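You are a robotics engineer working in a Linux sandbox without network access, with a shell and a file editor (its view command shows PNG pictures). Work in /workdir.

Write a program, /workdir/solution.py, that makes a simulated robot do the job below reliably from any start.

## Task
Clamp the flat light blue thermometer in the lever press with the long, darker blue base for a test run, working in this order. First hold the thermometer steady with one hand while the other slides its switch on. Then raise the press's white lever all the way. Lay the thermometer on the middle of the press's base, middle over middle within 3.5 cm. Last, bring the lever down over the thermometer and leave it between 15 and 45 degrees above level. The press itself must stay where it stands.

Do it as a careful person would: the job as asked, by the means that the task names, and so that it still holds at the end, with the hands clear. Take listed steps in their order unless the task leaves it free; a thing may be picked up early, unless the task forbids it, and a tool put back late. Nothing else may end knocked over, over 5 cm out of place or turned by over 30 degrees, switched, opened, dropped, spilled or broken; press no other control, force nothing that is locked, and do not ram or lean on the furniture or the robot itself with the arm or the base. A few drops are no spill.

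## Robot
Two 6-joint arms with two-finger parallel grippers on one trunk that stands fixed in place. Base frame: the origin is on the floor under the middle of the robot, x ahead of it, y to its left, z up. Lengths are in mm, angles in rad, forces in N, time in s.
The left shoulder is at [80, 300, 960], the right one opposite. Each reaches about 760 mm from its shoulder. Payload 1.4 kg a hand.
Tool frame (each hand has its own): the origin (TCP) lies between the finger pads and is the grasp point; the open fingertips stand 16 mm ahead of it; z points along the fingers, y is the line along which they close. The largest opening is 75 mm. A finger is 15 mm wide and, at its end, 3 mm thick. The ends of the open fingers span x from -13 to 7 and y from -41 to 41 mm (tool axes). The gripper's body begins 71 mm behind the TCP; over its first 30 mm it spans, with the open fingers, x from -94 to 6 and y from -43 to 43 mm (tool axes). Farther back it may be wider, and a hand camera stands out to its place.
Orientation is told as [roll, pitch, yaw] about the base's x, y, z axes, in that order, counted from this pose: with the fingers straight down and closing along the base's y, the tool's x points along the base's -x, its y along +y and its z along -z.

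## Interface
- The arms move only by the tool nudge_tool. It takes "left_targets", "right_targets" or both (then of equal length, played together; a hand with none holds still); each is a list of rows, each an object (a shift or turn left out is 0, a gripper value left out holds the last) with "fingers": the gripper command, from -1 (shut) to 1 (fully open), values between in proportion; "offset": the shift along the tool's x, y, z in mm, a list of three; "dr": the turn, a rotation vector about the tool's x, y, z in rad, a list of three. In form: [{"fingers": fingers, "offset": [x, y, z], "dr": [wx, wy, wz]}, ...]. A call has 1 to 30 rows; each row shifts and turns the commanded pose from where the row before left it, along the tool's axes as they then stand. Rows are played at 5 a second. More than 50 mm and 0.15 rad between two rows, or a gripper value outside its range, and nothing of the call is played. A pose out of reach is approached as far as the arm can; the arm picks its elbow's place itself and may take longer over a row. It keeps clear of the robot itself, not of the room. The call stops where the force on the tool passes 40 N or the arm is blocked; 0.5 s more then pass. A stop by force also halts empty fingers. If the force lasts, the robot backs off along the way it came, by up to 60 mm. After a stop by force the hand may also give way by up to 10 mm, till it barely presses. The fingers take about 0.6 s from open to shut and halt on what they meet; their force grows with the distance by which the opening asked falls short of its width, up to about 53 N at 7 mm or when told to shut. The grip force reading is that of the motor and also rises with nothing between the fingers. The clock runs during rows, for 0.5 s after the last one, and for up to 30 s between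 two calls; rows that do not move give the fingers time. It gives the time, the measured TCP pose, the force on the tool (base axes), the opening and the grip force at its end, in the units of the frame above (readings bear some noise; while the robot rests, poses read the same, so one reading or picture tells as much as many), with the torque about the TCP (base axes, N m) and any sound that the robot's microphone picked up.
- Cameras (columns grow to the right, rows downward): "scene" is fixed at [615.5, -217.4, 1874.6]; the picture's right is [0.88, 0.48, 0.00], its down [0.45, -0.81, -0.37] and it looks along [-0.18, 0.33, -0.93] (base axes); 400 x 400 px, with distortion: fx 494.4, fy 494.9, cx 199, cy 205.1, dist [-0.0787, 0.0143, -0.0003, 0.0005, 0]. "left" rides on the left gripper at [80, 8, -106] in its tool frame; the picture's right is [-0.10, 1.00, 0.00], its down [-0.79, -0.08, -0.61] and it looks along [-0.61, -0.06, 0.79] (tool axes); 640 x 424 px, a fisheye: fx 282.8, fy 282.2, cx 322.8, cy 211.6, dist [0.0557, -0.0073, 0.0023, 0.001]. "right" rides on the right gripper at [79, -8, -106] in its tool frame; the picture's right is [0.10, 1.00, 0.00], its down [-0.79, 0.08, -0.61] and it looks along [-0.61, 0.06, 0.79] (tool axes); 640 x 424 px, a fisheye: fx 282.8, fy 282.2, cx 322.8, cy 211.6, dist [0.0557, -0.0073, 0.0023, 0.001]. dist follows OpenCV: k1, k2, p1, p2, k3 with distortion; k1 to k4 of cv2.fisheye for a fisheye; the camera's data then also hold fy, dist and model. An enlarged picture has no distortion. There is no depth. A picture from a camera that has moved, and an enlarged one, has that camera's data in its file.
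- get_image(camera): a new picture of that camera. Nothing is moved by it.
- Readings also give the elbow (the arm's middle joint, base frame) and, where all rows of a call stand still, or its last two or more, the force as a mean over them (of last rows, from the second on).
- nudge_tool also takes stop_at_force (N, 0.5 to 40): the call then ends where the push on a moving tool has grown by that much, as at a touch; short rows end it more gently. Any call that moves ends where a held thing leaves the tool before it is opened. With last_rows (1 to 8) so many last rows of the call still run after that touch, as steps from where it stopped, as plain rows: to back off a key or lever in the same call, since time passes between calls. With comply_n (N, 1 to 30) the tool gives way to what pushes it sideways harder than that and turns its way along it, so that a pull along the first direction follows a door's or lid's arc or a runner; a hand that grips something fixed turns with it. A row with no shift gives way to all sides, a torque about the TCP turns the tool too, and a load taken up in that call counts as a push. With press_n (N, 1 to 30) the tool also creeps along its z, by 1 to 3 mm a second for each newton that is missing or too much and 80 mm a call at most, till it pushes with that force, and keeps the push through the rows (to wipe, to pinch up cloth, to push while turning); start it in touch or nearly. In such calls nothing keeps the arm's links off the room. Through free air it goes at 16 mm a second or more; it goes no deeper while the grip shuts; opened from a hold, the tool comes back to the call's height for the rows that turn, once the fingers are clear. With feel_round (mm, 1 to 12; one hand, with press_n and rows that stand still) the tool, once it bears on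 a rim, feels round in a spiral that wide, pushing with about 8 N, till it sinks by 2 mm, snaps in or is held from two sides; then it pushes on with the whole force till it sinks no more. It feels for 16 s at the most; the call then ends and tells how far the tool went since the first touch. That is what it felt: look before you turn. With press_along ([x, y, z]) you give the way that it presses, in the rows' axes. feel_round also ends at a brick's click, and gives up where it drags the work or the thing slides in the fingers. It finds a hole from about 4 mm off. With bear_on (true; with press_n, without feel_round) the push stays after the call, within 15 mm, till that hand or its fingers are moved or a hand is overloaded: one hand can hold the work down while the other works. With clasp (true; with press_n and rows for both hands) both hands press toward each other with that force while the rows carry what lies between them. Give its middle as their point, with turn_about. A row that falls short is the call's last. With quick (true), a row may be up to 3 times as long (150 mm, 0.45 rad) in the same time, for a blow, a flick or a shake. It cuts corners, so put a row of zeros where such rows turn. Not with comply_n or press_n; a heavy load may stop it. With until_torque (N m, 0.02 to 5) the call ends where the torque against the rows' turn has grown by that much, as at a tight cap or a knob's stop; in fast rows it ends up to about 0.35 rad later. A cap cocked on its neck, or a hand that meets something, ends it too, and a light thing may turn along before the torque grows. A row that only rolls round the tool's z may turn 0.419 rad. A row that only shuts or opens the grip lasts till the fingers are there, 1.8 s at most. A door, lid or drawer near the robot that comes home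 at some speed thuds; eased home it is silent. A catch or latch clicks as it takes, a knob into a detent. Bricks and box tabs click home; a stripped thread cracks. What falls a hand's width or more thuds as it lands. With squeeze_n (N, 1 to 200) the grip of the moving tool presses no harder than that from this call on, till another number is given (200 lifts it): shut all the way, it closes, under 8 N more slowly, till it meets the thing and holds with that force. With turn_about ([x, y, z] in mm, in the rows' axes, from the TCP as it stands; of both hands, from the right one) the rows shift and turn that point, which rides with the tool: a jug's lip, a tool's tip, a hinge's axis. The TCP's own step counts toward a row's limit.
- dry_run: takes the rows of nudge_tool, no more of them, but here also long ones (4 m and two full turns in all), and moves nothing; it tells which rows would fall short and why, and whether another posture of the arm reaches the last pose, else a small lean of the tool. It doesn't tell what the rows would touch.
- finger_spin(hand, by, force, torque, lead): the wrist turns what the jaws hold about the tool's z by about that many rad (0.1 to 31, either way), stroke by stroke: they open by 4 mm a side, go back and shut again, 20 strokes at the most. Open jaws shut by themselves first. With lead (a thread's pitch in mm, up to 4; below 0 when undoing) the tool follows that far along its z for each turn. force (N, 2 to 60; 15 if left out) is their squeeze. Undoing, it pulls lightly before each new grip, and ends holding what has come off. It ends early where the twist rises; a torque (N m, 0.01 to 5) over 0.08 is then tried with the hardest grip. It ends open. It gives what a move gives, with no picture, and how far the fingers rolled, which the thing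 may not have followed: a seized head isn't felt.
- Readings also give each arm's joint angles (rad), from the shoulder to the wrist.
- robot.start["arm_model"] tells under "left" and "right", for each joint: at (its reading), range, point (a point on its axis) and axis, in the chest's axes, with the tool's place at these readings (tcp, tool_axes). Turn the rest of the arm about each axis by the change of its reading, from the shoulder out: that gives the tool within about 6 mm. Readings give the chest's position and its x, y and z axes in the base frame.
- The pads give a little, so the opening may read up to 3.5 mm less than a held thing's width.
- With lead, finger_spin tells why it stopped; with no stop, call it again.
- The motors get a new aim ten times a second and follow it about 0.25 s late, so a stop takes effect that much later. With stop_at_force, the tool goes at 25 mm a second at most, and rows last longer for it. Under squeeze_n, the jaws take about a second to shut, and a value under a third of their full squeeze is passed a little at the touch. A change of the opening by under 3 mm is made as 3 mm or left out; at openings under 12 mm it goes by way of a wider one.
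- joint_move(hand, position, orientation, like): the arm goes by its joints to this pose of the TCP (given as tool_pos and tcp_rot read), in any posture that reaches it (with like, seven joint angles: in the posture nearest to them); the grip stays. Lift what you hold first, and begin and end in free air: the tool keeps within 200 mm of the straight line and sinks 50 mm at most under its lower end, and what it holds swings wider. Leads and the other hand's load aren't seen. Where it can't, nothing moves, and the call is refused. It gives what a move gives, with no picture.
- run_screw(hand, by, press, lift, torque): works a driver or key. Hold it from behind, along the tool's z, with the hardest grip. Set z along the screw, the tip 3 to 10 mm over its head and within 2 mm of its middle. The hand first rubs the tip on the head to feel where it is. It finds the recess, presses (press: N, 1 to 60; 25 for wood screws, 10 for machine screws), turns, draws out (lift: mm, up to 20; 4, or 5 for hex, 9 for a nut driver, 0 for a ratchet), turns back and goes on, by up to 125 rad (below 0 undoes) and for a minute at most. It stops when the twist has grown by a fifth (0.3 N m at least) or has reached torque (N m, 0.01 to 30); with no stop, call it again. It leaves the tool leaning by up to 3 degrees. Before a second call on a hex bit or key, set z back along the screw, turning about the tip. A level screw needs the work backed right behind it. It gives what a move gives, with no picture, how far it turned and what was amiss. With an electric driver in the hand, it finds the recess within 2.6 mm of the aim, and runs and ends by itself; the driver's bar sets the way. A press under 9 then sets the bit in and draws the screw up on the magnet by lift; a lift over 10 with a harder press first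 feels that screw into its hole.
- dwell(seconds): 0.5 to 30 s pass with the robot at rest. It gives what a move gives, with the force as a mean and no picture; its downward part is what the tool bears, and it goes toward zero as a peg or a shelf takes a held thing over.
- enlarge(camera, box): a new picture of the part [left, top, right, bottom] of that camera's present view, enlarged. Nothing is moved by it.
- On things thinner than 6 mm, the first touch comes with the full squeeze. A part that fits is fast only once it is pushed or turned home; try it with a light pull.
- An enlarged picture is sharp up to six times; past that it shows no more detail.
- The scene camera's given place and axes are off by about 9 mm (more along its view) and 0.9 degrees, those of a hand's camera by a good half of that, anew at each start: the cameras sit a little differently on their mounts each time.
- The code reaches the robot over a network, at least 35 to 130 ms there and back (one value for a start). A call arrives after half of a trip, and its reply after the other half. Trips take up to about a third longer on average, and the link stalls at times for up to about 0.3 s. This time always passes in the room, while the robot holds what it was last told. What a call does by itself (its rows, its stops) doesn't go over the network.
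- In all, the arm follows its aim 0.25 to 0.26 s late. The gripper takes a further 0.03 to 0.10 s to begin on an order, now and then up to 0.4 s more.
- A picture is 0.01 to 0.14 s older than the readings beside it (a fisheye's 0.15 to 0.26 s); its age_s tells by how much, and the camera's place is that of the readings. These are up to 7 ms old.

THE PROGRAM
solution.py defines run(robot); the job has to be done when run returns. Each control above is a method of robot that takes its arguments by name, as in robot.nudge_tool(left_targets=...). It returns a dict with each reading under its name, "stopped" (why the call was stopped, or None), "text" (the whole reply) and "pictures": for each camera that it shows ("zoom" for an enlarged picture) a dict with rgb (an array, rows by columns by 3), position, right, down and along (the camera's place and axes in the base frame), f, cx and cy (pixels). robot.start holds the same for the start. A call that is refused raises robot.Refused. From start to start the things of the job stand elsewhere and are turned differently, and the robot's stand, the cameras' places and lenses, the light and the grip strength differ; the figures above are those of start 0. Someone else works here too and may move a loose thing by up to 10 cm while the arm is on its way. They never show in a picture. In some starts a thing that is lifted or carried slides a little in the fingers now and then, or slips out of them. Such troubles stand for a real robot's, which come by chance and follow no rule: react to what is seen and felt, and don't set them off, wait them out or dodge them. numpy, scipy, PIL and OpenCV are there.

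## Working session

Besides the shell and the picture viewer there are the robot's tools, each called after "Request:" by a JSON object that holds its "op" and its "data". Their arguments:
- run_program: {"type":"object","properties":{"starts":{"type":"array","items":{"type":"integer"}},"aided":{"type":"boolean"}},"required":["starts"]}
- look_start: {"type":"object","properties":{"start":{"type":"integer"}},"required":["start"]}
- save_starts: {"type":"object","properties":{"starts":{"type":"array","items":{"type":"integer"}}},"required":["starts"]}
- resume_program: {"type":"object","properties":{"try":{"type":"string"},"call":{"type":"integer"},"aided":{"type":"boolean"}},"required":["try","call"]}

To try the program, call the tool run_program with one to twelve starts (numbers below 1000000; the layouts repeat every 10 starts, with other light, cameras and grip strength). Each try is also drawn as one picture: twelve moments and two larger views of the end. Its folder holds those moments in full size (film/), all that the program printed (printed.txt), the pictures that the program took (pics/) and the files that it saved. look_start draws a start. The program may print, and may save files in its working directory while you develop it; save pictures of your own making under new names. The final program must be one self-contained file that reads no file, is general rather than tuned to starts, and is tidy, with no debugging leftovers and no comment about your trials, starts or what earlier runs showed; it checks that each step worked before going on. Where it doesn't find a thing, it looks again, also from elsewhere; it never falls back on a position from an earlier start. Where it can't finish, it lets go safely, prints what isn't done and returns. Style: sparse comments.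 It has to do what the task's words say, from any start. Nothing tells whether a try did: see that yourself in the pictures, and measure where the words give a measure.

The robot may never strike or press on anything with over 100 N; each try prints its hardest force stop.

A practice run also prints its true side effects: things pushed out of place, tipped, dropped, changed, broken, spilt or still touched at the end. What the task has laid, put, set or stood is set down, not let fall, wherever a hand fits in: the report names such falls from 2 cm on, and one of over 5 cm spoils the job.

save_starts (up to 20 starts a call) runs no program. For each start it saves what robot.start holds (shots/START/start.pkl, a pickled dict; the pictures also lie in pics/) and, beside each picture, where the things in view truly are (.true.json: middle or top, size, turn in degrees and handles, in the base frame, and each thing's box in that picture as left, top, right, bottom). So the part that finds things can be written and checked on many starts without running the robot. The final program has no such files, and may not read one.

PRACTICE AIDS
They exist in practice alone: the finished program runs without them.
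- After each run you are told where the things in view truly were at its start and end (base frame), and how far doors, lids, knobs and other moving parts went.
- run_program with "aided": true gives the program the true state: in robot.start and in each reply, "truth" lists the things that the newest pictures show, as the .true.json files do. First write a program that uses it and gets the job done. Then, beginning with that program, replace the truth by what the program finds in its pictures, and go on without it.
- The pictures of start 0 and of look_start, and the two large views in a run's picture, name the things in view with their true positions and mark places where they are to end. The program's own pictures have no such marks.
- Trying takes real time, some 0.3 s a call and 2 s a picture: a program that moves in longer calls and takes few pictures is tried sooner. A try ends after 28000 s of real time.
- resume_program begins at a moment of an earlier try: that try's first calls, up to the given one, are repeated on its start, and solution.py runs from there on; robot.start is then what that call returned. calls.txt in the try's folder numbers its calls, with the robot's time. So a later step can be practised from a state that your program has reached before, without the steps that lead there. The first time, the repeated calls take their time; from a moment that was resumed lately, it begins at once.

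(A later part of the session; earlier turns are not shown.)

Request:
{"op": "run_program", "data": {"starts": [320,321,322,323,324,325,326,327,328,329], "aided": false}}

```text
start 320: the program ran to its end; ended at 342 s after 144 calls; force stops 0; side effects: none; picture: runs/039_start320/film.png
truly, at the start (base frame, mm): bath thermometer middle [591.0, -47.0, 891.0], turned -90.0 degrees; bath thermometer switch middle [556.0, -41.0, 907.0], slid to 0.0 (shut 0.0, open 13.0); pill crusher lever middle [577.0, 121.0, 926.0], turned to -0.0 degrees (shut 0.0, open 80.0); pill crusher middle [572.0, 123.0, 910.0], turned -22.0 degrees; brush cup middle [548.0, -530.0, 928.0], turned 0.0 degrees; press-on nail holder middle [678.0, 280.0, 894.0], turned -90.0 degrees; heated hair brush switch middle [698.0, -271.0, 916.0], slid to -0.0 (shut 0.0, open 13.0); powder brush middle [520.0, -650.0, 888.0], turned 0.0 degrees; comb middle [683.0, -450.0, 883.0], turned -90.0 degrees; heat mat middle [698.0, -180.0, 881.0], turned -90.0 degrees; nail lamp start button middle [693.0, 415.0, 968.0], slid to -0.0 (shut 0.0, open 3.0); heated hair brush middle [698.0, -180.0, 901.0], turned -90.0 degrees; left vanity bench cupboard door middle [437.0, 380.0, 495.0], turned to 0.0 degrees (shut 0.0, open 94.0); press-on nail holder middle [733.0, 280.0, 894.0], turned -90.0 degrees; powder brush middle [520.0, -685.0, 888.0], turned 0.0 degrees
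truly, at the end (base frame, mm): bath thermometer middle [469.0, -150.0, 891.0], turned -172.0 degrees; bath thermometer switch middle [457.0, -116.0, 907.0], slid to 13.0 (shut 0.0, open 13.0); pill crusher lever middle [576.0, 112.0, 926.0], turned to -0.0 degrees (shut 0.0, open 80.0); pill crusher middle [570.0, 113.0, 910.0], turned -7.0 degrees; brush cup middle [548.0, -530.0, 928.0], turned 0.0 degrees; powder brush middle [520.0, -650.0, 888.0], turned 0.0 degrees; powder brush middle [520.0, -685.0, 888.0], turned 0.0 degrees; nail lamp start button middle [693.0, 415.0, 968.0], slid to -0.0 (shut 0.0, open 3.0); press-on nail holder middle [683.0, 282.0, 894.0], turned -86.0 degrees; comb middle [683.0, -450.0, 883.0], turned -90.0 degrees; heated hair brush switch middle [698.0, -271.0, 916.0], slid to -0.0 (shut 0.0, open 13.0)
truly, parts that move: bath thermometer switch slides from 0 (shut) to 13 (open) mm: 0 at the start, 0 to 13 on the way, 13 at the end; pill crusher lever turns from 0 (shut) to 80 (open) degrees: -0 at the start, -0 to -0 on the way, -0 at the end; heated hair brush switch slides from 0 (shut) to 13 (open) mm: -0 at the start, -0 to -0 on the way, -0 at the end; nail lamp start button slides from 0 (shut) to 3 (open) mm: -0 at the start, -0 to -0 on the way, -0 at the end; left vanity bench cupboard door turns from 0 (shut) to 94 (open) degrees: 0 at the start, 0 to 0 on the way, 0 at the end; powder compact lid turns from 0 (shut) to 125 (open) degrees: -0 at the start, -0 to -0 on the way, -0 at the end; make-up mirror switch slides from 0 (shut) to 13 (open) mm: 0 at the start, 0 to 0 on the way, 0 at the end; brush washer start button slides from 0 (shut) to 3 (open) mm: -0 at the start, -0 to -0 on the way, -0 at the end
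Not done: raising the lever, laying the thermometer on the base, lowering the lever (the lever is out of reach for two hands).

start 321: the program ran to its end; ended at 538 s after 316 calls; force stops 0; side effects: none; picture: runs/039_start321/film.png
truly, at the start (base frame, mm): bath thermometer middle [540.0, -86.0, 891.0], turned -90.0 degrees; bath thermometer switch middle [505.0, -80.0, 907.0], slid to 0.0 (shut 0.0, open 13.0); pill crusher lever middle [574.0, 188.0, 926.0], turned to -0.0 degrees (shut 0.0, open 80.0); pill crusher middle [572.0, 193.0, 910.0], turned -64.0 degrees; brush cup middle [548.0, -480.0, 928.0], turned 0.0 degrees; powder brush middle [520.0, -600.0, 888.0], turned 0.0 degrees; press-on nail holder middle [678.0, 330.0, 894.0], turned -90.0 degrees; powder brush middle [520.0, -635.0, 888.0], turned 0.0 degrees; comb middle [683.0, -400.0, 883.0], turned -90.0 degrees; heated hair brush switch middle [698.0, -221.0, 916.0], slid to -0.0 (shut 0.0, open 13.0); press-on nail holder middle [733.0, 330.0, 894.0], turned -90.0 degrees; nail lamp start button middle [693.0, 465.0, 968.0], slid to -0.0 (shut 0.0, open 3.0); heat mat middle [698.0, -130.0, 881.0], turned -90.0 degrees; left vanity bench cupboard door middle [437.0, 430.0, 495.0], turned to 0.0 degrees (shut 0.0, open 94.0); heated hair brush middle [698.0, -130.0, 901.0], turned -90.0 degrees
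truly, at the end (base frame, mm): bath thermometer middle [572.0, 209.0, 905.0], turned -85.0 degrees; bath thermometer switch middle [537.0, 199.0, 921.0], slid to 13.0 (shut 0.0, open 13.0); pill crusher lever middle [582.0, 177.0, 970.0], turned to 33.5 degrees (shut 0.0, open 80.0); pill crusher middle [576.0, 192.0, 910.0], turned -66.0 degrees; brush cup middle [548.0, -480.0, 928.0], turned 0.0 degrees; powder brush middle [520.0, -600.0, 888.0], turned 0.0 degrees; powder brush middle [520.0, -635.0, 888.0], turned 0.0 degrees; press-on nail holder middle [678.0, 330.0, 894.0], turned -90.0 degrees; comb middle [683.0, -400.0, 883.0], turned -90.0 degrees; heated hair brush switch middle [698.0, -221.0, 916.0], slid to -0.0 (shut 0.0, open 13.0); press-on nail holder middle [733.0, 330.0, 894.0], turned -90.0 degrees
truly, parts that move: bath thermometer switch slides from 0 (shut) to 13 (open) mm: 0 at the start, 0 to 13 on the way, 13 at the end; pill crusher lever turns from 0 (shut) to 80 (open) degrees: -0 at the start, -0 to 80 on the way, 33.5 at the end; heated hair brush switch slides from 0 (shut) to 13 (open) mm: -0 at the start, -0 to -0 on the way, -0 at the end; nail lamp start button slides from 0 (shut) to 3 (open) mm: -0 at the start, -0 to -0 on the way, -0 at the end; left vanity bench cupboard door turns from 0 (shut) to 94 (open) degrees: 0 at the start, 0 to 0 on the way, 0 at the end; powder compact lid turns from 0 (shut) to 125 (open) degrees: -0 at the start, -0 to -0 on the way, -0 at the end; make-up mirror switch slides from 0 (shut) to 13 (open) mm: 0 at the start, 0 to 0 on the way, 0 at the end; brush washer start button slides from 0 (shut) to 3 (open) mm: -0 at the start, -0 to -0 on the way, -0 at the end

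start 322: the program ran to its end; ended at 523 s after 304 calls; force stops 0; side effects: none; picture: runs/039_start322/film.png
truly, at the start (base frame, mm): bath thermometer middle [473.0, -78.0, 891.0], turned -90.0 degrees; bath thermometer switch middle [438.0, -72.0, 907.0], slid to 0.0 (shut 0.0, open 13.0); pill crusher lever middle [485.0, 167.0, 926.0], turned to -0.0 degrees (shut 0.0, open 80.0); pill crusher middle [489.0, 163.0, 910.0], turned 134.0 degrees; brush cup middle [498.0, -480.0, 928.0], turned 0.0 degrees; press-on nail holder middle [628.0, 330.0, 894.0], turned -90.0 degrees; powder brush middle [470.0, -600.0, 888.0], turned 0.0 degrees; comb middle [633.0, -400.0, 883.0], turned -90.0 degrees; heated hair brush switch middle [648.0, -221.0, 916.0], slid to -0.0 (shut 0.0, open 13.0); powder brush middle [470.0, -635.0, 888.0], turned 0.0 degrees; press-on nail holder middle [683.0, 330.0, 894.0], turned -90.0 degrees; heat mat middle [648.0, -130.0, 881.0], turned -90.0 degrees; nail lamp start button middle [643.0, 465.0, 968.0], slid to -0.0 (shut 0.0, open 3.0); heated hair brush middle [648.0, -130.0, 901.0], turned -90.0 degrees; left vanity bench cupboard door middle [387.0, 430.0, 495.0], turned to 0.0 degrees (shut 0.0, open 94.0); nail lamp middle [673.0, 510.0, 922.0], turned -90.0 degrees
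truly, at the end (base frame, mm): bath thermometer middle [499.0, 156.0, 905.0], turned 124.0 degrees; bath thermometer switch middle [524.0, 182.0, 921.0], slid to 13.0 (shut 0.0, open 13.0); pill crusher lever middle [477.0, 178.0, 969.0], turned to 32.9 degrees (shut 0.0, open 80.0); pill crusher middle [489.0, 167.0, 910.0], turned 134.0 degrees; brush cup middle [498.0, -480.0, 928.0], turned 0.0 degrees; powder brush middle [470.0, -600.0, 888.0], turned 0.0 degrees; powder brush middle [470.0, -635.0, 888.0], turned 0.0 degrees; press-on nail holder middle [628.0, 330.0, 894.0], turned -90.0 degrees; nail lamp start button middle [643.0, 465.0, 968.0], slid to -0.0 (shut 0.0, open 3.0); comb middle [633.0, -400.0, 883.0], turned -90.0 degrees; press-on nail holder middle [683.0, 330.0, 894.0], turned -90.0 degrees; heated hair brush switch middle [648.0, -221.0, 916.0], slid to -0.0 (shut 0.0, open 13.0); nail lamp middle [673.0, 510.0, 922.0], turned -90.0 degrees; nail polish cap middle [646.0, 665.0, 936.0], turned -63.0 degrees; heat mat middle [648.0, -130.0, 881.0], turned -90.0 degrees
truly, parts that move: bath thermometer switch slides from 0 (shut) to 13 (open) mm: 0 at the start, 0 to 13 on the way, 13 at the end; pill crusher lever turns from 0 (shut) to 80 (open) degrees: -0 at the start, -0 to 78 on the way, 32.9 at the end; heated hair brush switch slides from 0 (shut) to 13 (open) mm: -0 at the start, -0 to -0 on the way, -0 at the end; nail lamp start button slides from 0 (shut) to 3 (open) mm: -0 at the start, -0 to -0 on the way, -0 at the end; left vanity bench cupboard door turns from 0 (shut) to 94 (open) degrees: 0 at the start, 0 to 0 on the way, 0 at the end; powder compact lid turns from 0 (shut) to 125 (open) degrees: -0 at the start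, -0 to -0 on the way, -0 at the end; make-up mirror switch slides from 0 (shut) to 13 (open) mm: 0 at the start, 0 to 0 on the way, 0 at the end; brush washer start button slides from 0 (shut) to 3 (open) mm: -0 at the start, -0 to -0 on the way, -0 at the end

start 323: the program ran to its end; ended at 693 s after 380 calls; force stops 0; side effects: none; picture: runs/039_start323/film.png
truly, at the start (base frame, mm): bath thermometer middle [559.0, -109.0, 891.0], turned -90.0 degrees; bath thermometer switch middle [524.0, -103.0, 907.0], slid to 0.0 (shut 0.0, open 13.0); pill crusher lever middle [560.0, 37.0, 926.0], turned to -0.0 degrees (shut 0.0, open 80.0); pill crusher middle [555.0, 36.0, 910.0], turned 13.0 degrees; press-on nail holder middle [728.0, 230.0, 894.0], turned -90.0 degrees; brush cup middle [598.0, -580.0, 928.0], turned 0.0 degrees; heated hair brush switch middle [748.0, -321.0, 916.0], slid to -0.0 (shut 0.0, open 13.0); heat mat middle [748.0, -230.0, 881.0], turned -90.0 degrees; nail lamp start button middle [743.0, 365.0, 968.0], slid to -0.0 (shut 0.0, open 3.0); heated hair brush middle [748.0, -230.0, 901.0], turned -90.0 degrees; comb middle [733.0, -500.0, 883.0], turned -90.0 degrees; press-on nail holder middle [783.0, 230.0, 894.0], turned -90.0 degrees; left vanity bench cupboard door middle [487.0, 330.0, 495.0], turned to 0.0 degrees (shut 0.0, open 94.0); nail lamp middle [773.0, 410.0, 922.0], turned -90.0 degrees; powder brush middle [570.0, -700.0, 888.0], turned 0.0 degrees; right vanity bench cupboard door middle [487.0, -130.0, 495.0], turned to 0.0 degrees (shut 0.0, open 94.0)
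truly, at the end (base frame, mm): bath thermometer middle [530.0, 30.0, 905.0], turned 163.0 degrees; bath thermometer switch middle [534.0, 65.0, 921.0], slid to 13.0 (shut 0.0, open 13.0); pill crusher lever middle [567.0, 38.0, 967.0], turned to 31.0 degrees (shut 0.0, open 80.0); pill crusher middle [553.0, 35.0, 910.0], turned 13.0 degrees; brush cup middle [598.0, -580.0, 928.0], turned 0.0 degrees; nail lamp start button middle [743.0, 365.0, 968.0], slid to -0.0 (shut 0.0, open 3.0); heated hair brush switch middle [748.0, -321.0, 916.0], slid to -0.0 (shut 0.0, open 13.0); powder brush middle [570.0, -700.0, 888.0], turned 0.0 degrees; press-on nail holder middle [728.0, 230.0, 894.0], turned -90.0 degrees; comb middle [733.0, -500.0, 883.0], turned -90.0 degrees; nail lamp middle [773.0, 410.0, 922.0], turned -90.0 degrees; nail polish cap middle [746.0, 565.0, 936.0], turned -63.0 degrees; heat mat middle [748.0, -230.0, 881.0], turned -90.0 degrees; powder brush middle [570.0, -735.0, 888.0], turned 0.0 degrees; heated hair brush middle [748.0, -230.0, 901.0], turned -90.0 degrees; nail polish bottle middle [746.0, 565.0, 905.0], turned -63.0 degrees
truly, parts that move: bath thermometer switch slides from 0 (shut) to 13 (open) mm: 0 at the start, 0 to 13 on the way, 13 at the end; pill crusher lever turns from 0 (shut) to 80 (open) degrees: -0 at the start, -0 to 80 on the way, 31 at the end; heated hair brush switch slides from 0 (shut) to 13 (open) mm: -0 at the start, -0 to -0 on the way, -0 at the end; nail lamp start button slides from 0 (shut) to 3 (open) mm: -0 at the start, -0 to -0 on the way, -0 at the end; left vanity bench cupboard door turns from 0 (shut) to 94 (open) degrees: 0 at the start, 0 to 0 on the way, 0 at the end; right vanity bench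 cupboard door turns from 0 (shut) to 94 (open) degrees: 0 at the start, 0 to 0 on the way, 0 at the end; powder compact lid turns from 0 (shut) to 125 (open) degrees: -0 at the start, -0 to -0 on the way, -0 at the end; brush washer start button slides from 0 (shut) to 3 (open) mm: -0 at the start, -0 to -0 on the way, -0 at the end

start 324: the program ran to its end; ended at 501 s after 274 calls; force stops 0; side effects: none; picture: runs/039_start324/film.png
truly, at the start (base frame, mm): bath thermometer middle [505.0, -115.0, 891.0], turned -90.0 degrees; bath thermometer switch middle [470.0, -109.0, 907.0], slid to 0.0 (shut 0.0, open 13.0); pill crusher lever middle [490.0, 35.0, 926.0], turned to -0.0 degrees (shut 0.0, open 80.0); pill crusher middle [488.0, 40.0, 910.0], turned -72.0 degrees; brush cup middle [498.0, -480.0, 928.0], turned 0.0 degrees; press-on nail holder middle [628.0, 330.0, 894.0], turned -90.0 degrees; powder brush middle [470.0, -600.0, 888.0], turned 0.0 degrees; comb middle [633.0, -400.0, 883.0], turned -90.0 degrees; heated hair brush switch middle [648.0, -221.0, 916.0], slid to -0.0 (shut 0.0, open 13.0); powder brush middle [470.0, -635.0, 888.0], turned 0.0 degrees; press-on nail holder middle [683.0, 330.0, 894.0], turned -90.0 degrees; nail lamp start button middle [643.0, 465.0, 968.0], slid to -0.0 (shut 0.0, open 3.0); heat mat middle [648.0, -130.0, 881.0], turned -90.0 degrees; heated hair brush middle [648.0, -130.0, 901.0], turned -90.0 degrees; left vanity bench cupboard door middle [387.0, 430.0, 495.0], turned to 0.0 degrees (shut 0.0, open 94.0); nail lamp middle [673.0, 510.0, 922.0], turned -90.0 degrees
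truly, at the end (base frame, mm): bath thermometer middle [484.0, 58.0, 905.0], turned -85.0 degrees; bath thermometer switch middle [450.0, 48.0, 921.0], slid to 13.0 (shut 0.0, open 13.0); pill crusher lever middle [491.0, 25.0, 966.0], turned to 30.4 degrees (shut 0.0, open 80.0); pill crusher middle [487.0, 39.0, 910.0], turned -74.0 degrees; brush cup middle [498.0, -480.0, 928.0], turned 0.0 degrees; powder brush middle [470.0, -600.0, 888.0], turned 0.0 degrees; powder brush middle [470.0, -635.0, 888.0], turned 0.0 degrees; press-on nail holder middle [628.0, 330.0, 894.0], turned -90.0 degrees; nail lamp start button middle [643.0, 465.0, 968.0], slid to -0.0 (shut 0.0, open 3.0); comb middle [633.0, -400.0, 883.0], turned -90.0 degrees; press-on nail holder middle [683.0, 330.0, 894.0], turned -90.0 degrees; heated hair brush switch middle [648.0, -221.0, 916.0], slid to -0.0 (shut 0.0, open 13.0); nail lamp middle [673.0, 510.0, 922.0], turned -90.0 degrees
truly, parts that move: bath thermometer switch slides from 0 (shut) to 13 (open) mm: 0 at the start, 0 to 13 on the way, 13 at the end; pill crusher lever turns from 0 (shut) to 80 (open) degrees: -0 at the start, -0 to 80 on the way, 30.4 at the end; heated hair brush switch slides from 0 (shut) to 13 (open) mm: -0 at the start, -0 to -0 on the way, -0 at the end; nail lamp start button slides from 0 (shut) to 3 (open) mm: -0 at the start, -0 to -0 on the way, -0 at the end; left vanity bench cupboard door turns from 0 (shut) to 94 (open) degrees: 0 at the start, 0 to 0 on the way, 0 at the end; powder compact lid turns from 0 (shut) to 125 (open) degrees: -0 at the start, -0 to -0 on the way, -0 at the end; brush washer start button slides from 0 (shut) to 3 (open) mm: -0 at the start, -0 to -0 on the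 way, -0 at the end; felt bit turns from 0 (shut) to 360 (open) degrees: -0 at the start, -0 to -0 on the way, -0 at the end

start 325: the program ran to its end; ended at 745 s after 431 calls; force stops 0; side effects: none; picture: runs/039_start325/film.png
truly, at the start (base frame, mm): bath thermometer middle [545.0, -128.0, 891.0], turned -90.0 degrees; bath thermometer switch middle [510.0, -122.0, 907.0], slid to 0.0 (shut 0.0, open 13.0); pill crusher lever middle [541.0, 144.0, 926.0], turned to -0.0 degrees (shut 0.0, open 80.0); pill crusher middle [542.0, 139.0, 910.0], turned 104.0 degrees; brush cup middle [498.0, -480.0, 928.0], turned 0.0 degrees; press-on nail holder middle [628.0, 330.0, 894.0], turned -90.0 degrees; powder brush middle [470.0, -600.0, 888.0], turned 0.0 degrees; comb middle [633.0, -400.0, 883.0], turned -90.0 degrees; heated hair brush switch middle [648.0, -221.0, 916.0], slid to -0.0 (shut 0.0, open 13.0); powder brush middle [470.0, -635.0, 888.0], turned 0.0 degrees; press-on nail holder middle [683.0, 330.0, 894.0], turned -90.0 degrees; heat mat middle [648.0, -130.0, 881.0], turned -90.0 degrees; nail lamp start button middle [643.0, 465.0, 968.0], slid to -0.0 (shut 0.0, open 3.0); heated hair brush middle [648.0, -130.0, 901.0], turned -90.0 degrees; left vanity bench cupboard door middle [387.0, 430.0, 495.0], turned to 0.0 degrees (shut 0.0, open 94.0); nail lamp middle [673.0, 510.0, 922.0], turned -90.0 degrees
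truly, at the end (base frame, mm): bath thermometer middle [546.0, 134.0, 905.0], turned -65.0 degrees; bath thermometer switch middle [518.0, 113.0, 921.0], slid to 12.9 (shut 0.0, open 13.0); pill crusher lever middle [538.0, 158.0, 965.0], turned to 29.5 degrees (shut 0.0, open 80.0); pill crusher middle [541.0, 145.0, 910.0], turned 104.0 degrees; brush cup middle [498.0, -480.0, 928.0], turned 0.0 degrees; powder brush middle [470.0, -600.0, 888.0], turned 0.0 degrees; powder brush middle [470.0, -635.0, 888.0], turned 0.0 degrees; comb middle [633.0, -400.0, 883.0], turned -90.0 degrees; nail lamp start button middle [643.0, 465.0, 968.0], slid to -0.0 (shut 0.0, open 3.0); press-on nail holder middle [628.0, 330.0, 894.0], turned -90.0 degrees; heated hair brush switch middle [648.0, -221.0, 916.0], slid to -0.0 (shut 0.0, open 13.0); press-on nail holder middle [683.0, 330.0, 894.0], turned -90.0 degrees; nail lamp middle [673.0, 510.0, 922.0], turned -90.0 degrees; heat mat middle [648.0, -130.0, 881.0], turned -90.0 degrees; heated hair brush middle [648.0, -130.0, 901.0], turned -90.0 degrees
truly, parts that move: bath thermometer switch slides from 0 (shut) to 13 (open) mm: 0 at the start, 0 to 13 on the way, 12.9 at the end; pill crusher lever turns from 0 (shut) to 80 (open) degrees: -0 at the start, -0 to 80 on the way, 29.5 at the end; heated hair brush switch slides from 0 (shut) to 13 (open) mm: -0 at the start, -0 to -0 on the way, -0 at the end; nail lamp start button slides from 0 (shut) to 3 (open) mm: -0 at the start, -0 to -0 on the way, -0 at the end; left vanity bench cupboard door turns from 0 (shut) to 94 (open) degrees: 0 at the start, 0 to 0 on the way, 0 at the end; powder compact lid turns from 0 (shut) to 125 (open) degrees: -0 at the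 start, -0 to -0 on the way, -0 at the end; make-up mirror switch slides from 0 (shut) to 13 (open) mm: 0 at the start, 0 to 0 on the way, 0 at the end; brush washer start button slides from 0 (shut) to 3 (open) mm: -0 at the start, -0 to -0 on the way, -0 at the end

start 326: the program ran to its end; ended at 426 s after 241 calls; force stops 0; side effects: none; picture: runs/039_start326/film.png
truly, at the start (base frame, mm): bath thermometer middle [535.0, -257.0, 891.0], turned -90.0 degrees; bath thermometer switch middle [500.0, -251.0, 907.0], slid to 0.0 (shut 0.0, open 13.0); pill crusher lever middle [546.0, 5.0, 926.0], turned to -0.0 degrees (shut 0.0, open 80.0); pill crusher middle [541.0, 2.0, 910.0], turned 29.0 degrees; brush cup middle [548.0, -580.0, 928.0], turned 0.0 degrees; press-on nail holder middle [678.0, 230.0, 894.0], turned -90.0 degrees; heated hair brush switch middle [698.0, -321.0, 916.0], slid to -0.0 (shut 0.0, open 13.0); heat mat middle [698.0, -230.0, 881.0], turned -90.0 degrees; nail lamp start button middle [693.0, 365.0, 968.0], slid to -0.0 (shut 0.0, open 3.0); heated hair brush middle [698.0, -230.0, 901.0], turned -90.0 degrees; left vanity bench cupboard door middle [437.0, 330.0, 495.0], turned to 0.0 degrees (shut 0.0, open 94.0); comb middle [683.0, -500.0, 883.0], turned -90.0 degrees; press-on nail holder middle [733.0, 230.0, 894.0], turned -90.0 degrees; powder brush middle [520.0, -700.0, 888.0], turned 0.0 degrees; nail lamp middle [723.0, 410.0, 922.0], turned -90.0 degrees; right vanity bench cupboard door middle [437.0, -130.0, 495.0], turned to 0.0 degrees (shut 0.0, open 94.0)
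truly, at the end (base frame, mm): bath thermometer middle [518.0, -9.0, 905.0], turned 180.0 degrees; bath thermometer switch middle [511.0, 26.0, 921.0], slid to 13.0 (shut 0.0, open 13.0); pill crusher lever middle [555.0, 11.0, 969.0], turned to 32.6 degrees (shut 0.0, open 80.0); pill crusher middle [541.0, 4.0, 910.0], turned 29.0 degrees; brush cup middle [548.0, -580.0, 928.0], turned 0.0 degrees; nail lamp start button middle [693.0, 365.0, 968.0], slid to -0.0 (shut 0.0, open 3.0); powder brush middle [520.0, -700.0, 888.0], turned 0.0 degrees; heated hair brush switch middle [698.0, -321.0, 916.0], slid to -0.0 (shut 0.0, open 13.0); press-on nail holder middle [678.0, 230.0, 894.0], turned -90.0 degrees; comb middle [683.0, -500.0, 883.0], turned -90.0 degrees; powder brush middle [520.0, -735.0, 888.0], turned 0.0 degrees; nail lamp middle [723.0, 410.0, 922.0], turned -90.0 degrees; nail polish cap middle [696.0, 565.0, 936.0], turned -63.0 degrees; heat mat middle [698.0, -230.0, 881.0], turned -90.0 degrees; heated hair brush middle [698.0, -230.0, 901.0], turned -90.0 degrees
truly, parts that move: bath thermometer switch slides from 0 (shut) to 13 (open) mm: 0 at the start, 0 to 13 on the way, 13 at the end; pill crusher lever turns from 0 (shut) to 80 (open) degrees: -0 at the start, -0 to 80 on the way, 32.6 at the end; heated hair brush switch slides from 0 (shut) to 13 (open) mm: -0 at the start, -0 to -0 on the way, -0 at the end; nail lamp start button slides from 0 (shut) to 3 (open) mm: -0 at the start, -0 to -0 on the way, -0 at the end; left vanity bench cupboard door turns from 0 (shut) to 94 (open) degrees: 0 at the start, 0 to 0 on the way, 0 at the end; right vanity bench cupboard door turns from 0 (shut) to 94 (open) degrees: 0 at the start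, 0 to 0 on the way, 0 at the end; powder compact lid turns from 0 (shut) to 125 (open) degrees: -0 at the start, -0 to -0 on the way, -0 at the end; brush washer start button slides from 0 (shut) to 3 (open) mm: -0 at the start, -0 to -0 on the way, -0 at the end

start 327: the program ran to its end; ended at 753 s after 372 calls; force stops 0; side effects: none; picture: runs/039_start327/film.png
truly, at the start (base frame, mm): bath thermometer middle [545.0, -65.0, 891.0], turned -90.0 degrees; bath thermometer switch middle [510.0, -59.0, 907.0], slid to 0.0 (shut 0.0, open 13.0); pill crusher lever middle [519.0, 58.0, 926.0], turned to -0.0 degrees (shut 0.0, open 80.0); pill crusher middle [514.0, 56.0, 910.0], turned 22.0 degrees; brush cup middle [548.0, -530.0, 928.0], turned 0.0 degrees; press-on nail holder middle [678.0, 280.0, 894.0], turned -90.0 degrees; heated hair brush switch middle [698.0, -271.0, 916.0], slid to -0.0 (shut 0.0, open 13.0); powder brush middle [520.0, -650.0, 888.0], turned 0.0 degrees; comb middle [683.0, -450.0, 883.0], turned -90.0 degrees; heat mat middle [698.0, -180.0, 881.0], turned -90.0 degrees; nail lamp start button middle [693.0, 415.0, 968.0], slid to -0.0 (shut 0.0, open 3.0); heated hair brush middle [698.0, -180.0, 901.0], turned -90.0 degrees; left vanity bench cupboard door middle [437.0, 380.0, 495.0], turned to 0.0 degrees (shut 0.0, open 94.0); press-on nail holder middle [733.0, 280.0, 894.0], turned -90.0 degrees; powder brush middle [520.0, -685.0, 888.0], turned 0.0 degrees
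truly, at the end (base frame, mm): bath thermometer middle [450.0, -220.0, 891.0], turned -172.0 degrees; bath thermometer switch middle [437.0, -186.0, 907.0], slid to 13.0 (shut 0.0, open 13.0); pill crusher lever middle [525.0, 66.0, 926.0], turned to -0.0 degrees (shut 0.0, open 80.0); pill crusher middle [520.0, 64.0, 910.0], turned 21.0 degrees; brush cup middle [548.0, -530.0, 928.0], turned 0.0 degrees; powder brush middle [520.0, -650.0, 888.0], turned 0.0 degrees; powder brush middle [520.0, -685.0, 888.0], turned 0.0 degrees; comb middle [683.0, -450.0, 883.0], turned -90.0 degrees; nail lamp start button middle [693.0, 415.0, 968.0], slid to -0.0 (shut 0.0, open 3.0); heated hair brush switch middle [698.0, -271.0, 916.0], slid to -0.0 (shut 0.0, open 13.0); press-on nail holder middle [678.0, 280.0, 894.0], turned -90.0 degrees; heat mat middle [698.0, -180.0, 881.0], turned -90.0 degrees; heated hair brush middle [698.0, -180.0, 901.0], turned -90.0 degrees; nail lamp middle [723.0, 460.0, 922.0], turned -90.0 degrees
truly, parts that move: bath thermometer switch slides from 0 (shut) to 13 (open) mm: 0 at the start, 0 to 13 on the way, 13 at the end; pill crusher lever turns from 0 (shut) to 80 (open) degrees: -0 at the start, -0 to -0 on the way, -0 at the end; heated hair brush switch slides from 0 (shut) to 13 (open) mm: -0 at the start, -0 to -0 on the way, -0 at the end; nail lamp start button slides from 0 (shut) to 3 (open) mm: -0 at the start, -0 to -0 on the way, -0 at the end; left vanity bench cupboard door turns from 0 (shut) to 94 (open) degrees: 0 at the start, 0 to 0 on the way, 0 at the end; powder compact lid turns from 0 (shut) to 125 (open) degrees: -0 at the start, -0 to -0 on the way, -0 at the end; felt bit turns from 0 (shut) to 360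 (open) degrees: -0 at the start, -0 to -0 on the way, -0 at the end; brush washer start button slides from 0 (shut) to 3 (open) mm: -0 at the start, -0 to -0 on the way, -0 at the end
Not done: raising the lever, laying the thermometer on the base, lowering the lever (the right hand did not get to the press).

start 328: the program ran to its end; ended at 503 s after 292 calls; force stops 0; side effects: none; picture: runs/039_start328/film.png
truly, at the start (base frame, mm): bath thermometer middle [628.0, -113.0, 891.0], turned -90.0 degrees; bath thermometer switch middle [593.0, -107.0, 907.0], slid to 0.0 (shut 0.0, open 13.0); pill crusher lever middle [614.0, 81.0, 926.0], turned to -0.0 degrees (shut 0.0, open 80.0); pill crusher middle [609.0, 78.0, 910.0], turned 35.0 degrees; brush cup middle [598.0, -530.0, 928.0], turned 0.0 degrees; press-on nail holder middle [728.0, 280.0, 894.0], turned -90.0 degrees; heated hair brush switch middle [748.0, -271.0, 916.0], slid to -0.0 (shut 0.0, open 13.0); comb middle [733.0, -450.0, 883.0], turned -90.0 degrees; heat mat middle [748.0, -180.0, 881.0], turned -90.0 degrees; nail lamp start button middle [743.0, 415.0, 968.0], slid to -0.0 (shut 0.0, open 3.0); heated hair brush middle [748.0, -180.0, 901.0], turned -90.0 degrees; powder brush middle [570.0, -650.0, 888.0], turned 0.0 degrees; press-on nail holder middle [783.0, 280.0, 894.0], turned -90.0 degrees; left vanity bench cupboard door middle [487.0, 380.0, 495.0], turned to 0.0 degrees (shut 0.0, open 94.0); powder brush middle [570.0, -685.0, 888.0], turned 0.0 degrees; nail lamp middle [773.0, 460.0, 922.0], turned -90.0 degrees
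truly, at the end (base frame, mm): bath thermometer middle [597.0, 74.0, 905.0], turned -166.0 degrees; bath thermometer switch middle [581.0, 107.0, 921.0], slid to 13.0 (shut 0.0, open 13.0); pill crusher lever middle [622.0, 88.0, 970.0], turned to 33.1 degrees (shut 0.0, open 80.0); pill crusher middle [609.0, 79.0, 910.0], turned 34.0 degrees; brush cup middle [598.0, -530.0, 928.0], turned 0.0 degrees; nail lamp start button middle [743.0, 415.0, 968.0], slid to -0.0 (shut 0.0, open 3.0); powder brush middle [570.0, -650.0, 888.0], turned 0.0 degrees; press-on nail holder middle [728.0, 280.0, 894.0], turned -90.0 degrees; comb middle [733.0, -450.0, 883.0], turned -90.0 degrees; powder brush middle [570.0, -685.0, 888.0], turned 0.0 degrees; heated hair brush switch middle [748.0, -271.0, 916.0], slid to -0.0 (shut 0.0, open 13.0); nail lamp middle [773.0, 460.0, 922.0], turned -90.0 degrees; press-on nail holder middle [783.0, 280.0, 894.0], turned -90.0 degrees; nail polish cap middle [746.0, 615.0, 936.0], turned -63.0 degrees; heat mat middle [748.0, -180.0, 881.0], turned -90.0 degrees; heated hair brush middle [748.0, -180.0, 901.0], turned -90.0 degrees
truly, parts that move: bath thermometer switch slides from 0 (shut) to 13 (open) mm: 0 at the start, 0 to 13 on the way, 13 at the end; pill crusher lever turns from 0 (shut) to 80 (open) degrees: -0 at the start, -0 to 80 on the way, 33.1 at the end; heated hair brush switch slides from 0 (shut) to 13 (open) mm: -0 at the start, -0 to -0 on the way, -0 at the end; nail lamp start button slides from 0 (shut) to 3 (open) mm: -0 at the start, -0 to -0 on the way, -0 at the end; left vanity bench cupboard door turns from 0 (shut) to 94 (open) degrees: 0 at the start, 0 to 0 on the way, 0 at the end; powder compact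 lid turns from 0 (shut) to 125 (open) degrees: -0 at the start, -0 to -0 on the way, -0 at the end; make-up mirror switch slides from 0 (shut) to 13 (open) mm: 0 at the start, 0 to 0 on the way, 0 at the end; brush washer start button slides from 0 (shut) to 3 (open) mm: -0 at the start, -0 to -0 on the way, -0 at the end

start 329: the program ran to its end; ended at 632 s after 341 calls; force stops 0; side effects: none; picture: runs/039_start329/film.png
truly, at the start (base frame, mm): bath thermometer middle [445.0, -59.0, 891.0], turned -90.0 degrees; bath thermometer switch middle [410.0, -53.0, 907.0], slid to 0.0 (shut 0.0, open 13.0); pill crusher lever middle [483.0, 103.0, 926.0], turned to -0.0 degrees (shut 0.0, open 80.0); pill crusher middle [480.0, 98.0, 910.0], turned 57.0 degrees; press-on nail holder middle [628.0, 230.0, 894.0], turned -90.0 degrees; brush cup middle [498.0, -580.0, 928.0], turned 0.0 degrees; heated hair brush switch middle [648.0, -321.0, 916.0], slid to -0.0 (shut 0.0, open 13.0); heat mat middle [648.0, -230.0, 881.0], turned -90.0 degrees; heated hair brush middle [648.0, -230.0, 901.0], turned -90.0 degrees; nail lamp start button middle [643.0, 365.0, 968.0], slid to -0.0 (shut 0.0, open 3.0); press-on nail holder middle [683.0, 230.0, 894.0], turned -90.0 degrees; comb middle [633.0, -500.0, 883.0], turned -90.0 degrees; nail lamp middle [673.0, 410.0, 922.0], turned -90.0 degrees; left vanity bench cupboard door middle [387.0, 330.0, 495.0], turned to 0.0 degrees (shut 0.0, open 94.0); powder brush middle [470.0, -700.0, 888.0], turned 0.0 degrees; nail polish bottle middle [646.0, 565.0, 905.0], turned -63.0 degrees
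truly, at the end (base frame, mm): bath thermometer middle [473.0, 88.0, 905.0], turned -114.0 degrees; bath thermometer switch middle [438.0, 96.0, 921.0], slid to 13.0 (shut 0.0, open 13.0); pill crusher lever middle [488.0, 111.0, 968.0], turned to 31.4 degrees (shut 0.0, open 80.0); pill crusher middle [479.0, 99.0, 910.0], turned 56.0 degrees; brush cup middle [498.0, -580.0, 928.0], turned 0.0 degrees; nail lamp start button middle [643.0, 365.0, 968.0], slid to -0.0 (shut 0.0, open 3.0); heated hair brush switch middle [648.0, -321.0, 916.0], slid to -0.0 (shut 0.0, open 13.0); comb middle [633.0, -500.0, 883.0], turned -90.0 degrees; press-on nail holder middle [628.0, 230.0, 894.0], turned -90.0 degrees; powder brush middle [470.0, -700.0, 888.0], turned 0.0 degrees; heat mat middle [648.0, -230.0, 881.0], turned -90.0 degrees; nail lamp middle [673.0, 410.0, 922.0], turned -90.0 degrees; heated hair brush middle [648.0, -230.0, 901.0], turned -90.0 degrees; nail polish cap middle [646.0, 565.0, 936.0], turned -63.0 degrees; nail polish bottle middle [646.0, 565.0, 905.0], turned -63.0 degrees; powder brush middle [470.0, -735.0, 888.0], turned 0.0 degrees
truly, parts that move: bath thermometer switch slides from 0 (shut) to 13 (open) mm: 0 at the start, 0 to 13 on the way, 13 at the end; pill crusher lever turns from 0 (shut) to 80 (open) degrees: -0 at the start, -0 to 80 on the way, 31.4 at the end; heated hair brush switch slides from 0 (shut) to 13 (open) mm: -0 at the start, -0 to -0 on the way, -0 at the end; nail lamp start button slides from 0 (shut) to 3 (open) mm: -0 at the start, -0 to -0 on the way, -0 at the end; left vanity bench cupboard door turns from 0 (shut) to 94 (open) degrees: 0 at the start, 0 to 0 on the way, 0 at the end; powder compact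 lid turns from 0 (shut) to 125 (open) degrees: -0 at the start, -0 to -0 on the way, -0 at the end; make-up mirror switch slides from 0 (shut) to 13 (open) mm: 0 at the start, 0 to 0 on the way, 0 at the end; brush washer start button slides from 0 (shut) to 3 (open) mm: -0 at the start, -0 to -0 on the way, -0 at the end
```

View /workdir/runs/039_start320/film.png

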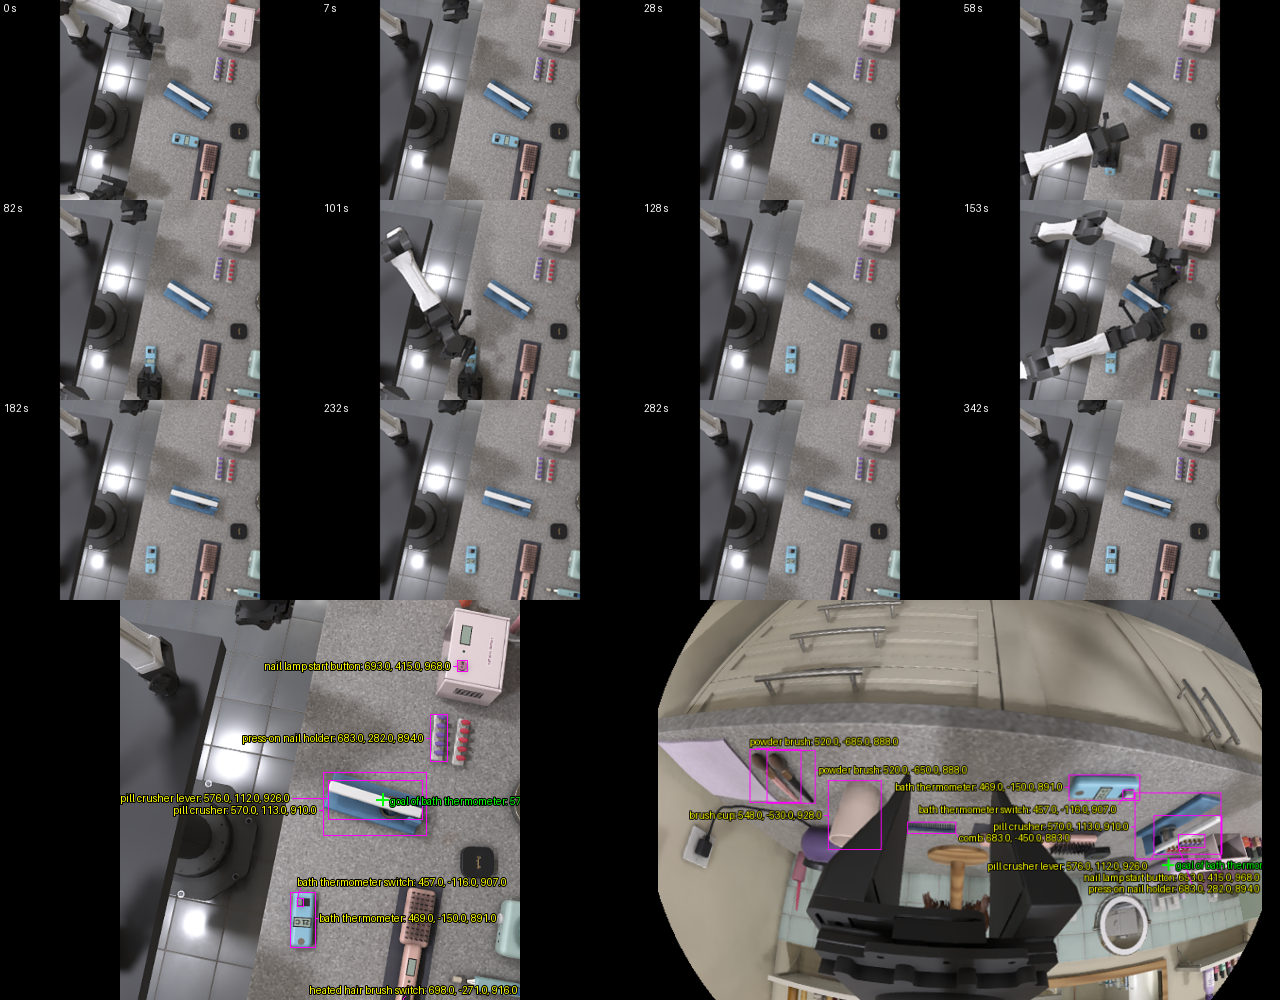

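View /workdir/runs/039_start327/film.png

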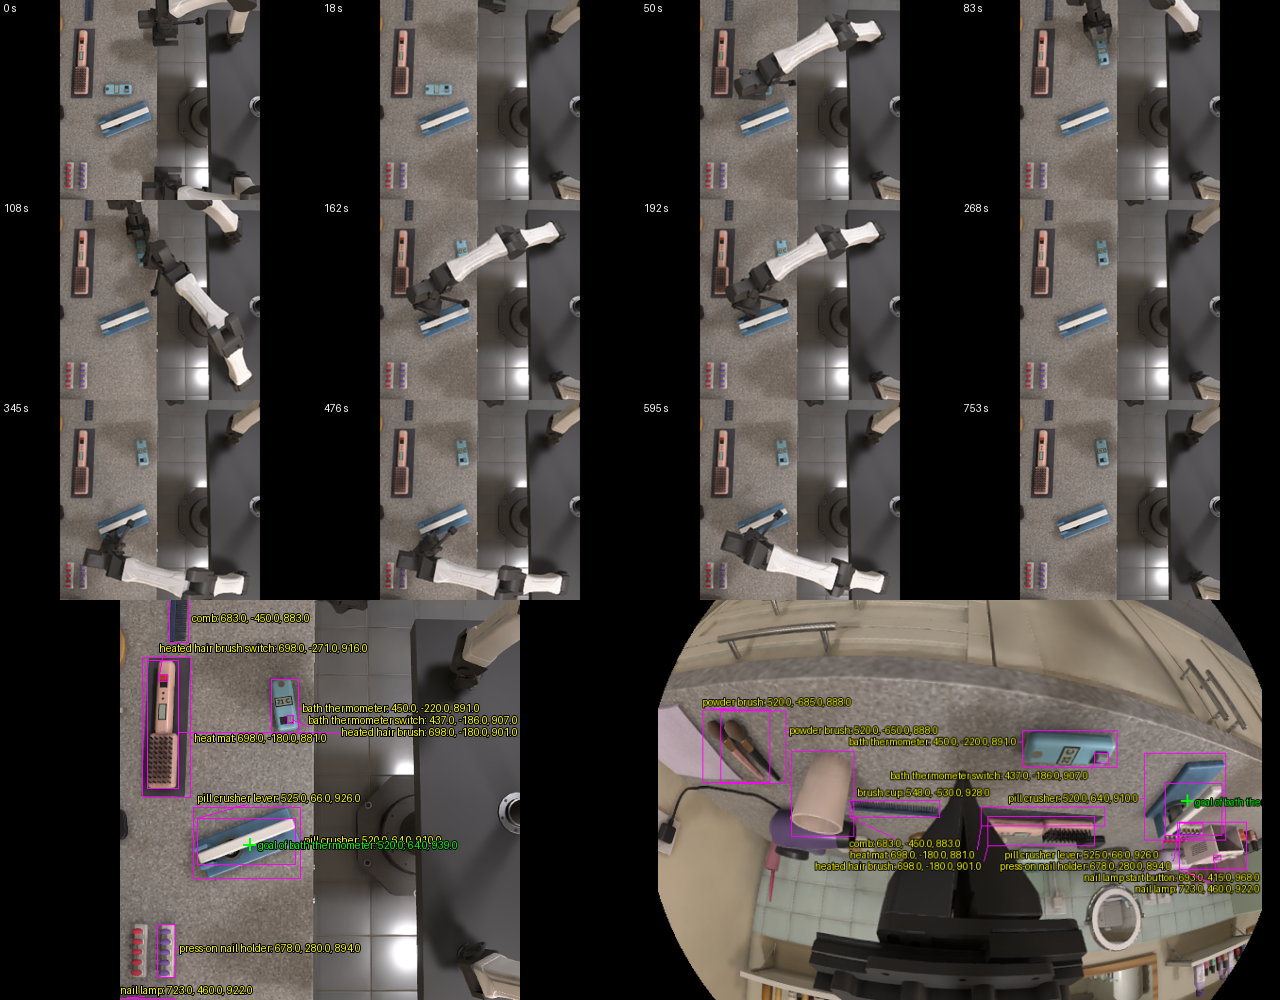

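```bash
cd /workdir; cp solution.py /tmp/final_039.py; rm -rf /tmp/src_039; cp -r src /tmp/src_039; ls runs/039_start320 runs/039_start320/pics | head -80; cut -c1-170 runs/039_start320/calls.txt | sed -n 60,150p
```

```text
runs/039_start320:
calls.txt
film
film.png
pics
printed.txt
solution.py

runs/039_start320/pics:
000_left.json
000_left.png
000_right.json
000_right.png
000_scene.json
000_scene.png
004_scene.json
004_scene.png
005_zoom.json
005_zoom.png
006_scene.json
006_scene.png
007_zoom.json
007_zoom.png
008_scene.json
008_scene.png
010_left.json
010_left.png
015_right.json
015_right.png
018_zoom.json
018_zoom.png
019_zoom.json
019_zoom.png
023_right.json
023_right.png
026_right.json
026_right.png
035_right.json
035_right.png
039_right.json
039_right.png
049_right.json
049_right.png
052_right.json
052_right.png
056_right.json
056_right.png
062_left.json
062_left.png
064_left.json
064_left.png
068_left.json
068_left.png
082_zoom.json
082_zoom.png
086_left.json
086_left.png
088_left.json
088_left.png
101_right.json
101_right.png
104_right.json
104_right.png
115_left.json
115_left.png
122_zoom.json
122_zoom.png
123_zoom.json
123_zoom.png
126_left.json
126_left.png
128_left.json
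128_left.png
145_zoom.json
145_zoom.png
146_zoom.json
146_zoom.png
147_zoom.json
147_zoom.png
149_zoom.json
60 100.2 s nudge_tool
61 101.4 s nudge_tool
62 106.7 s nudge_tool
63 108.2 s nudge_tool
64 109.4 s nudge_tool
65 113.5 s nudge_tool
66 114.2 s joint_move
67 114.3 s enlarge
68 128.2 s nudge_tool
69 131.5 s nudge_tool
70 131.6 s get_image
71 133.6 s nudge_tool
72 133.7 s get_image
73 136.0 s nudge_tool
74 136.8 s nudge_tool
75 137.6 s nudge_tool
76 138.4 s nudge_tool
77 139.2 s nudge_tool
78 139.9 s nudge_tool
79 141.5 s nudge_tool
80 143.7 s nudge_tool
81 145.3 s nudge_tool
82 149.9 s nudge_tool
83 150.0 s get_image
84 153.1 s nudge_tool
85 153.2 s get_image
86 155.4 s nudge_tool
87 156.2 s nudge_tool
88 157.0 s nudge_tool
89 157.8 s nudge_tool
90 158.6 s nudge_tool
91 159.4 s nudge_tool
92 163.6 s nudge_tool
93 165.4 s nudge_tool
94 167.8 s nudge_tool
95 167.8 s get_image
96 173.0 s nudge_tool
97 175.4 s nudge_tool
98 177.2 s nudge_tool
99 180.4 s nudge_tool
100 181.2 s joint_move
101 181.3 s enlarge
102 182.2 s enlarge
103 186.2 s nudge_tool
104 186.3 s get_image
105 188.1 s nudge_tool
106 188.2 s get_image
107 190.2 s nudge_tool
108 191.0 s nudge_tool
109 191.8 s nudge_tool
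110 192.8 s nudge_tool
111 194.6 s nudge_tool
112 195.8 s nudge_tool
113 196.6 s nudge_tool
114 197.4 s nudge_tool
115 198.3 s nudge_tool
116 199.1 s nudge_tool
117 199.9 s nudge_tool
118 201.9 s nudge_tool
119 203.8 s nudge_tool
120 207.2 s nudge_tool
121 207.2 s enlarge
122 208.1 s enlarge
123 219.2 s enlarge
124 220.1 s enlarge
125 231.5 s enlarge
126 232.5 s enlarge
127 244.4 s enlarge
128 245.3 s enlarge
129 256.4 s enlarge
130 257.5 s enlarge
131 269.3 s enlarge
132 270.3 s enlarge
133 282.0 s enlarge
134 282.8 s enlarge
135 293.5 s enlarge
136 294.4 s enlarge
137 305.8 s enlarge
138 306.6 s enlarge
139 317.6 s enlarge
140 318.4 s enlarge
141 329.4 s enlarge
142 330.3 s enlarge
143 341.4 s enlarge
144 342.2 s enlarge
```

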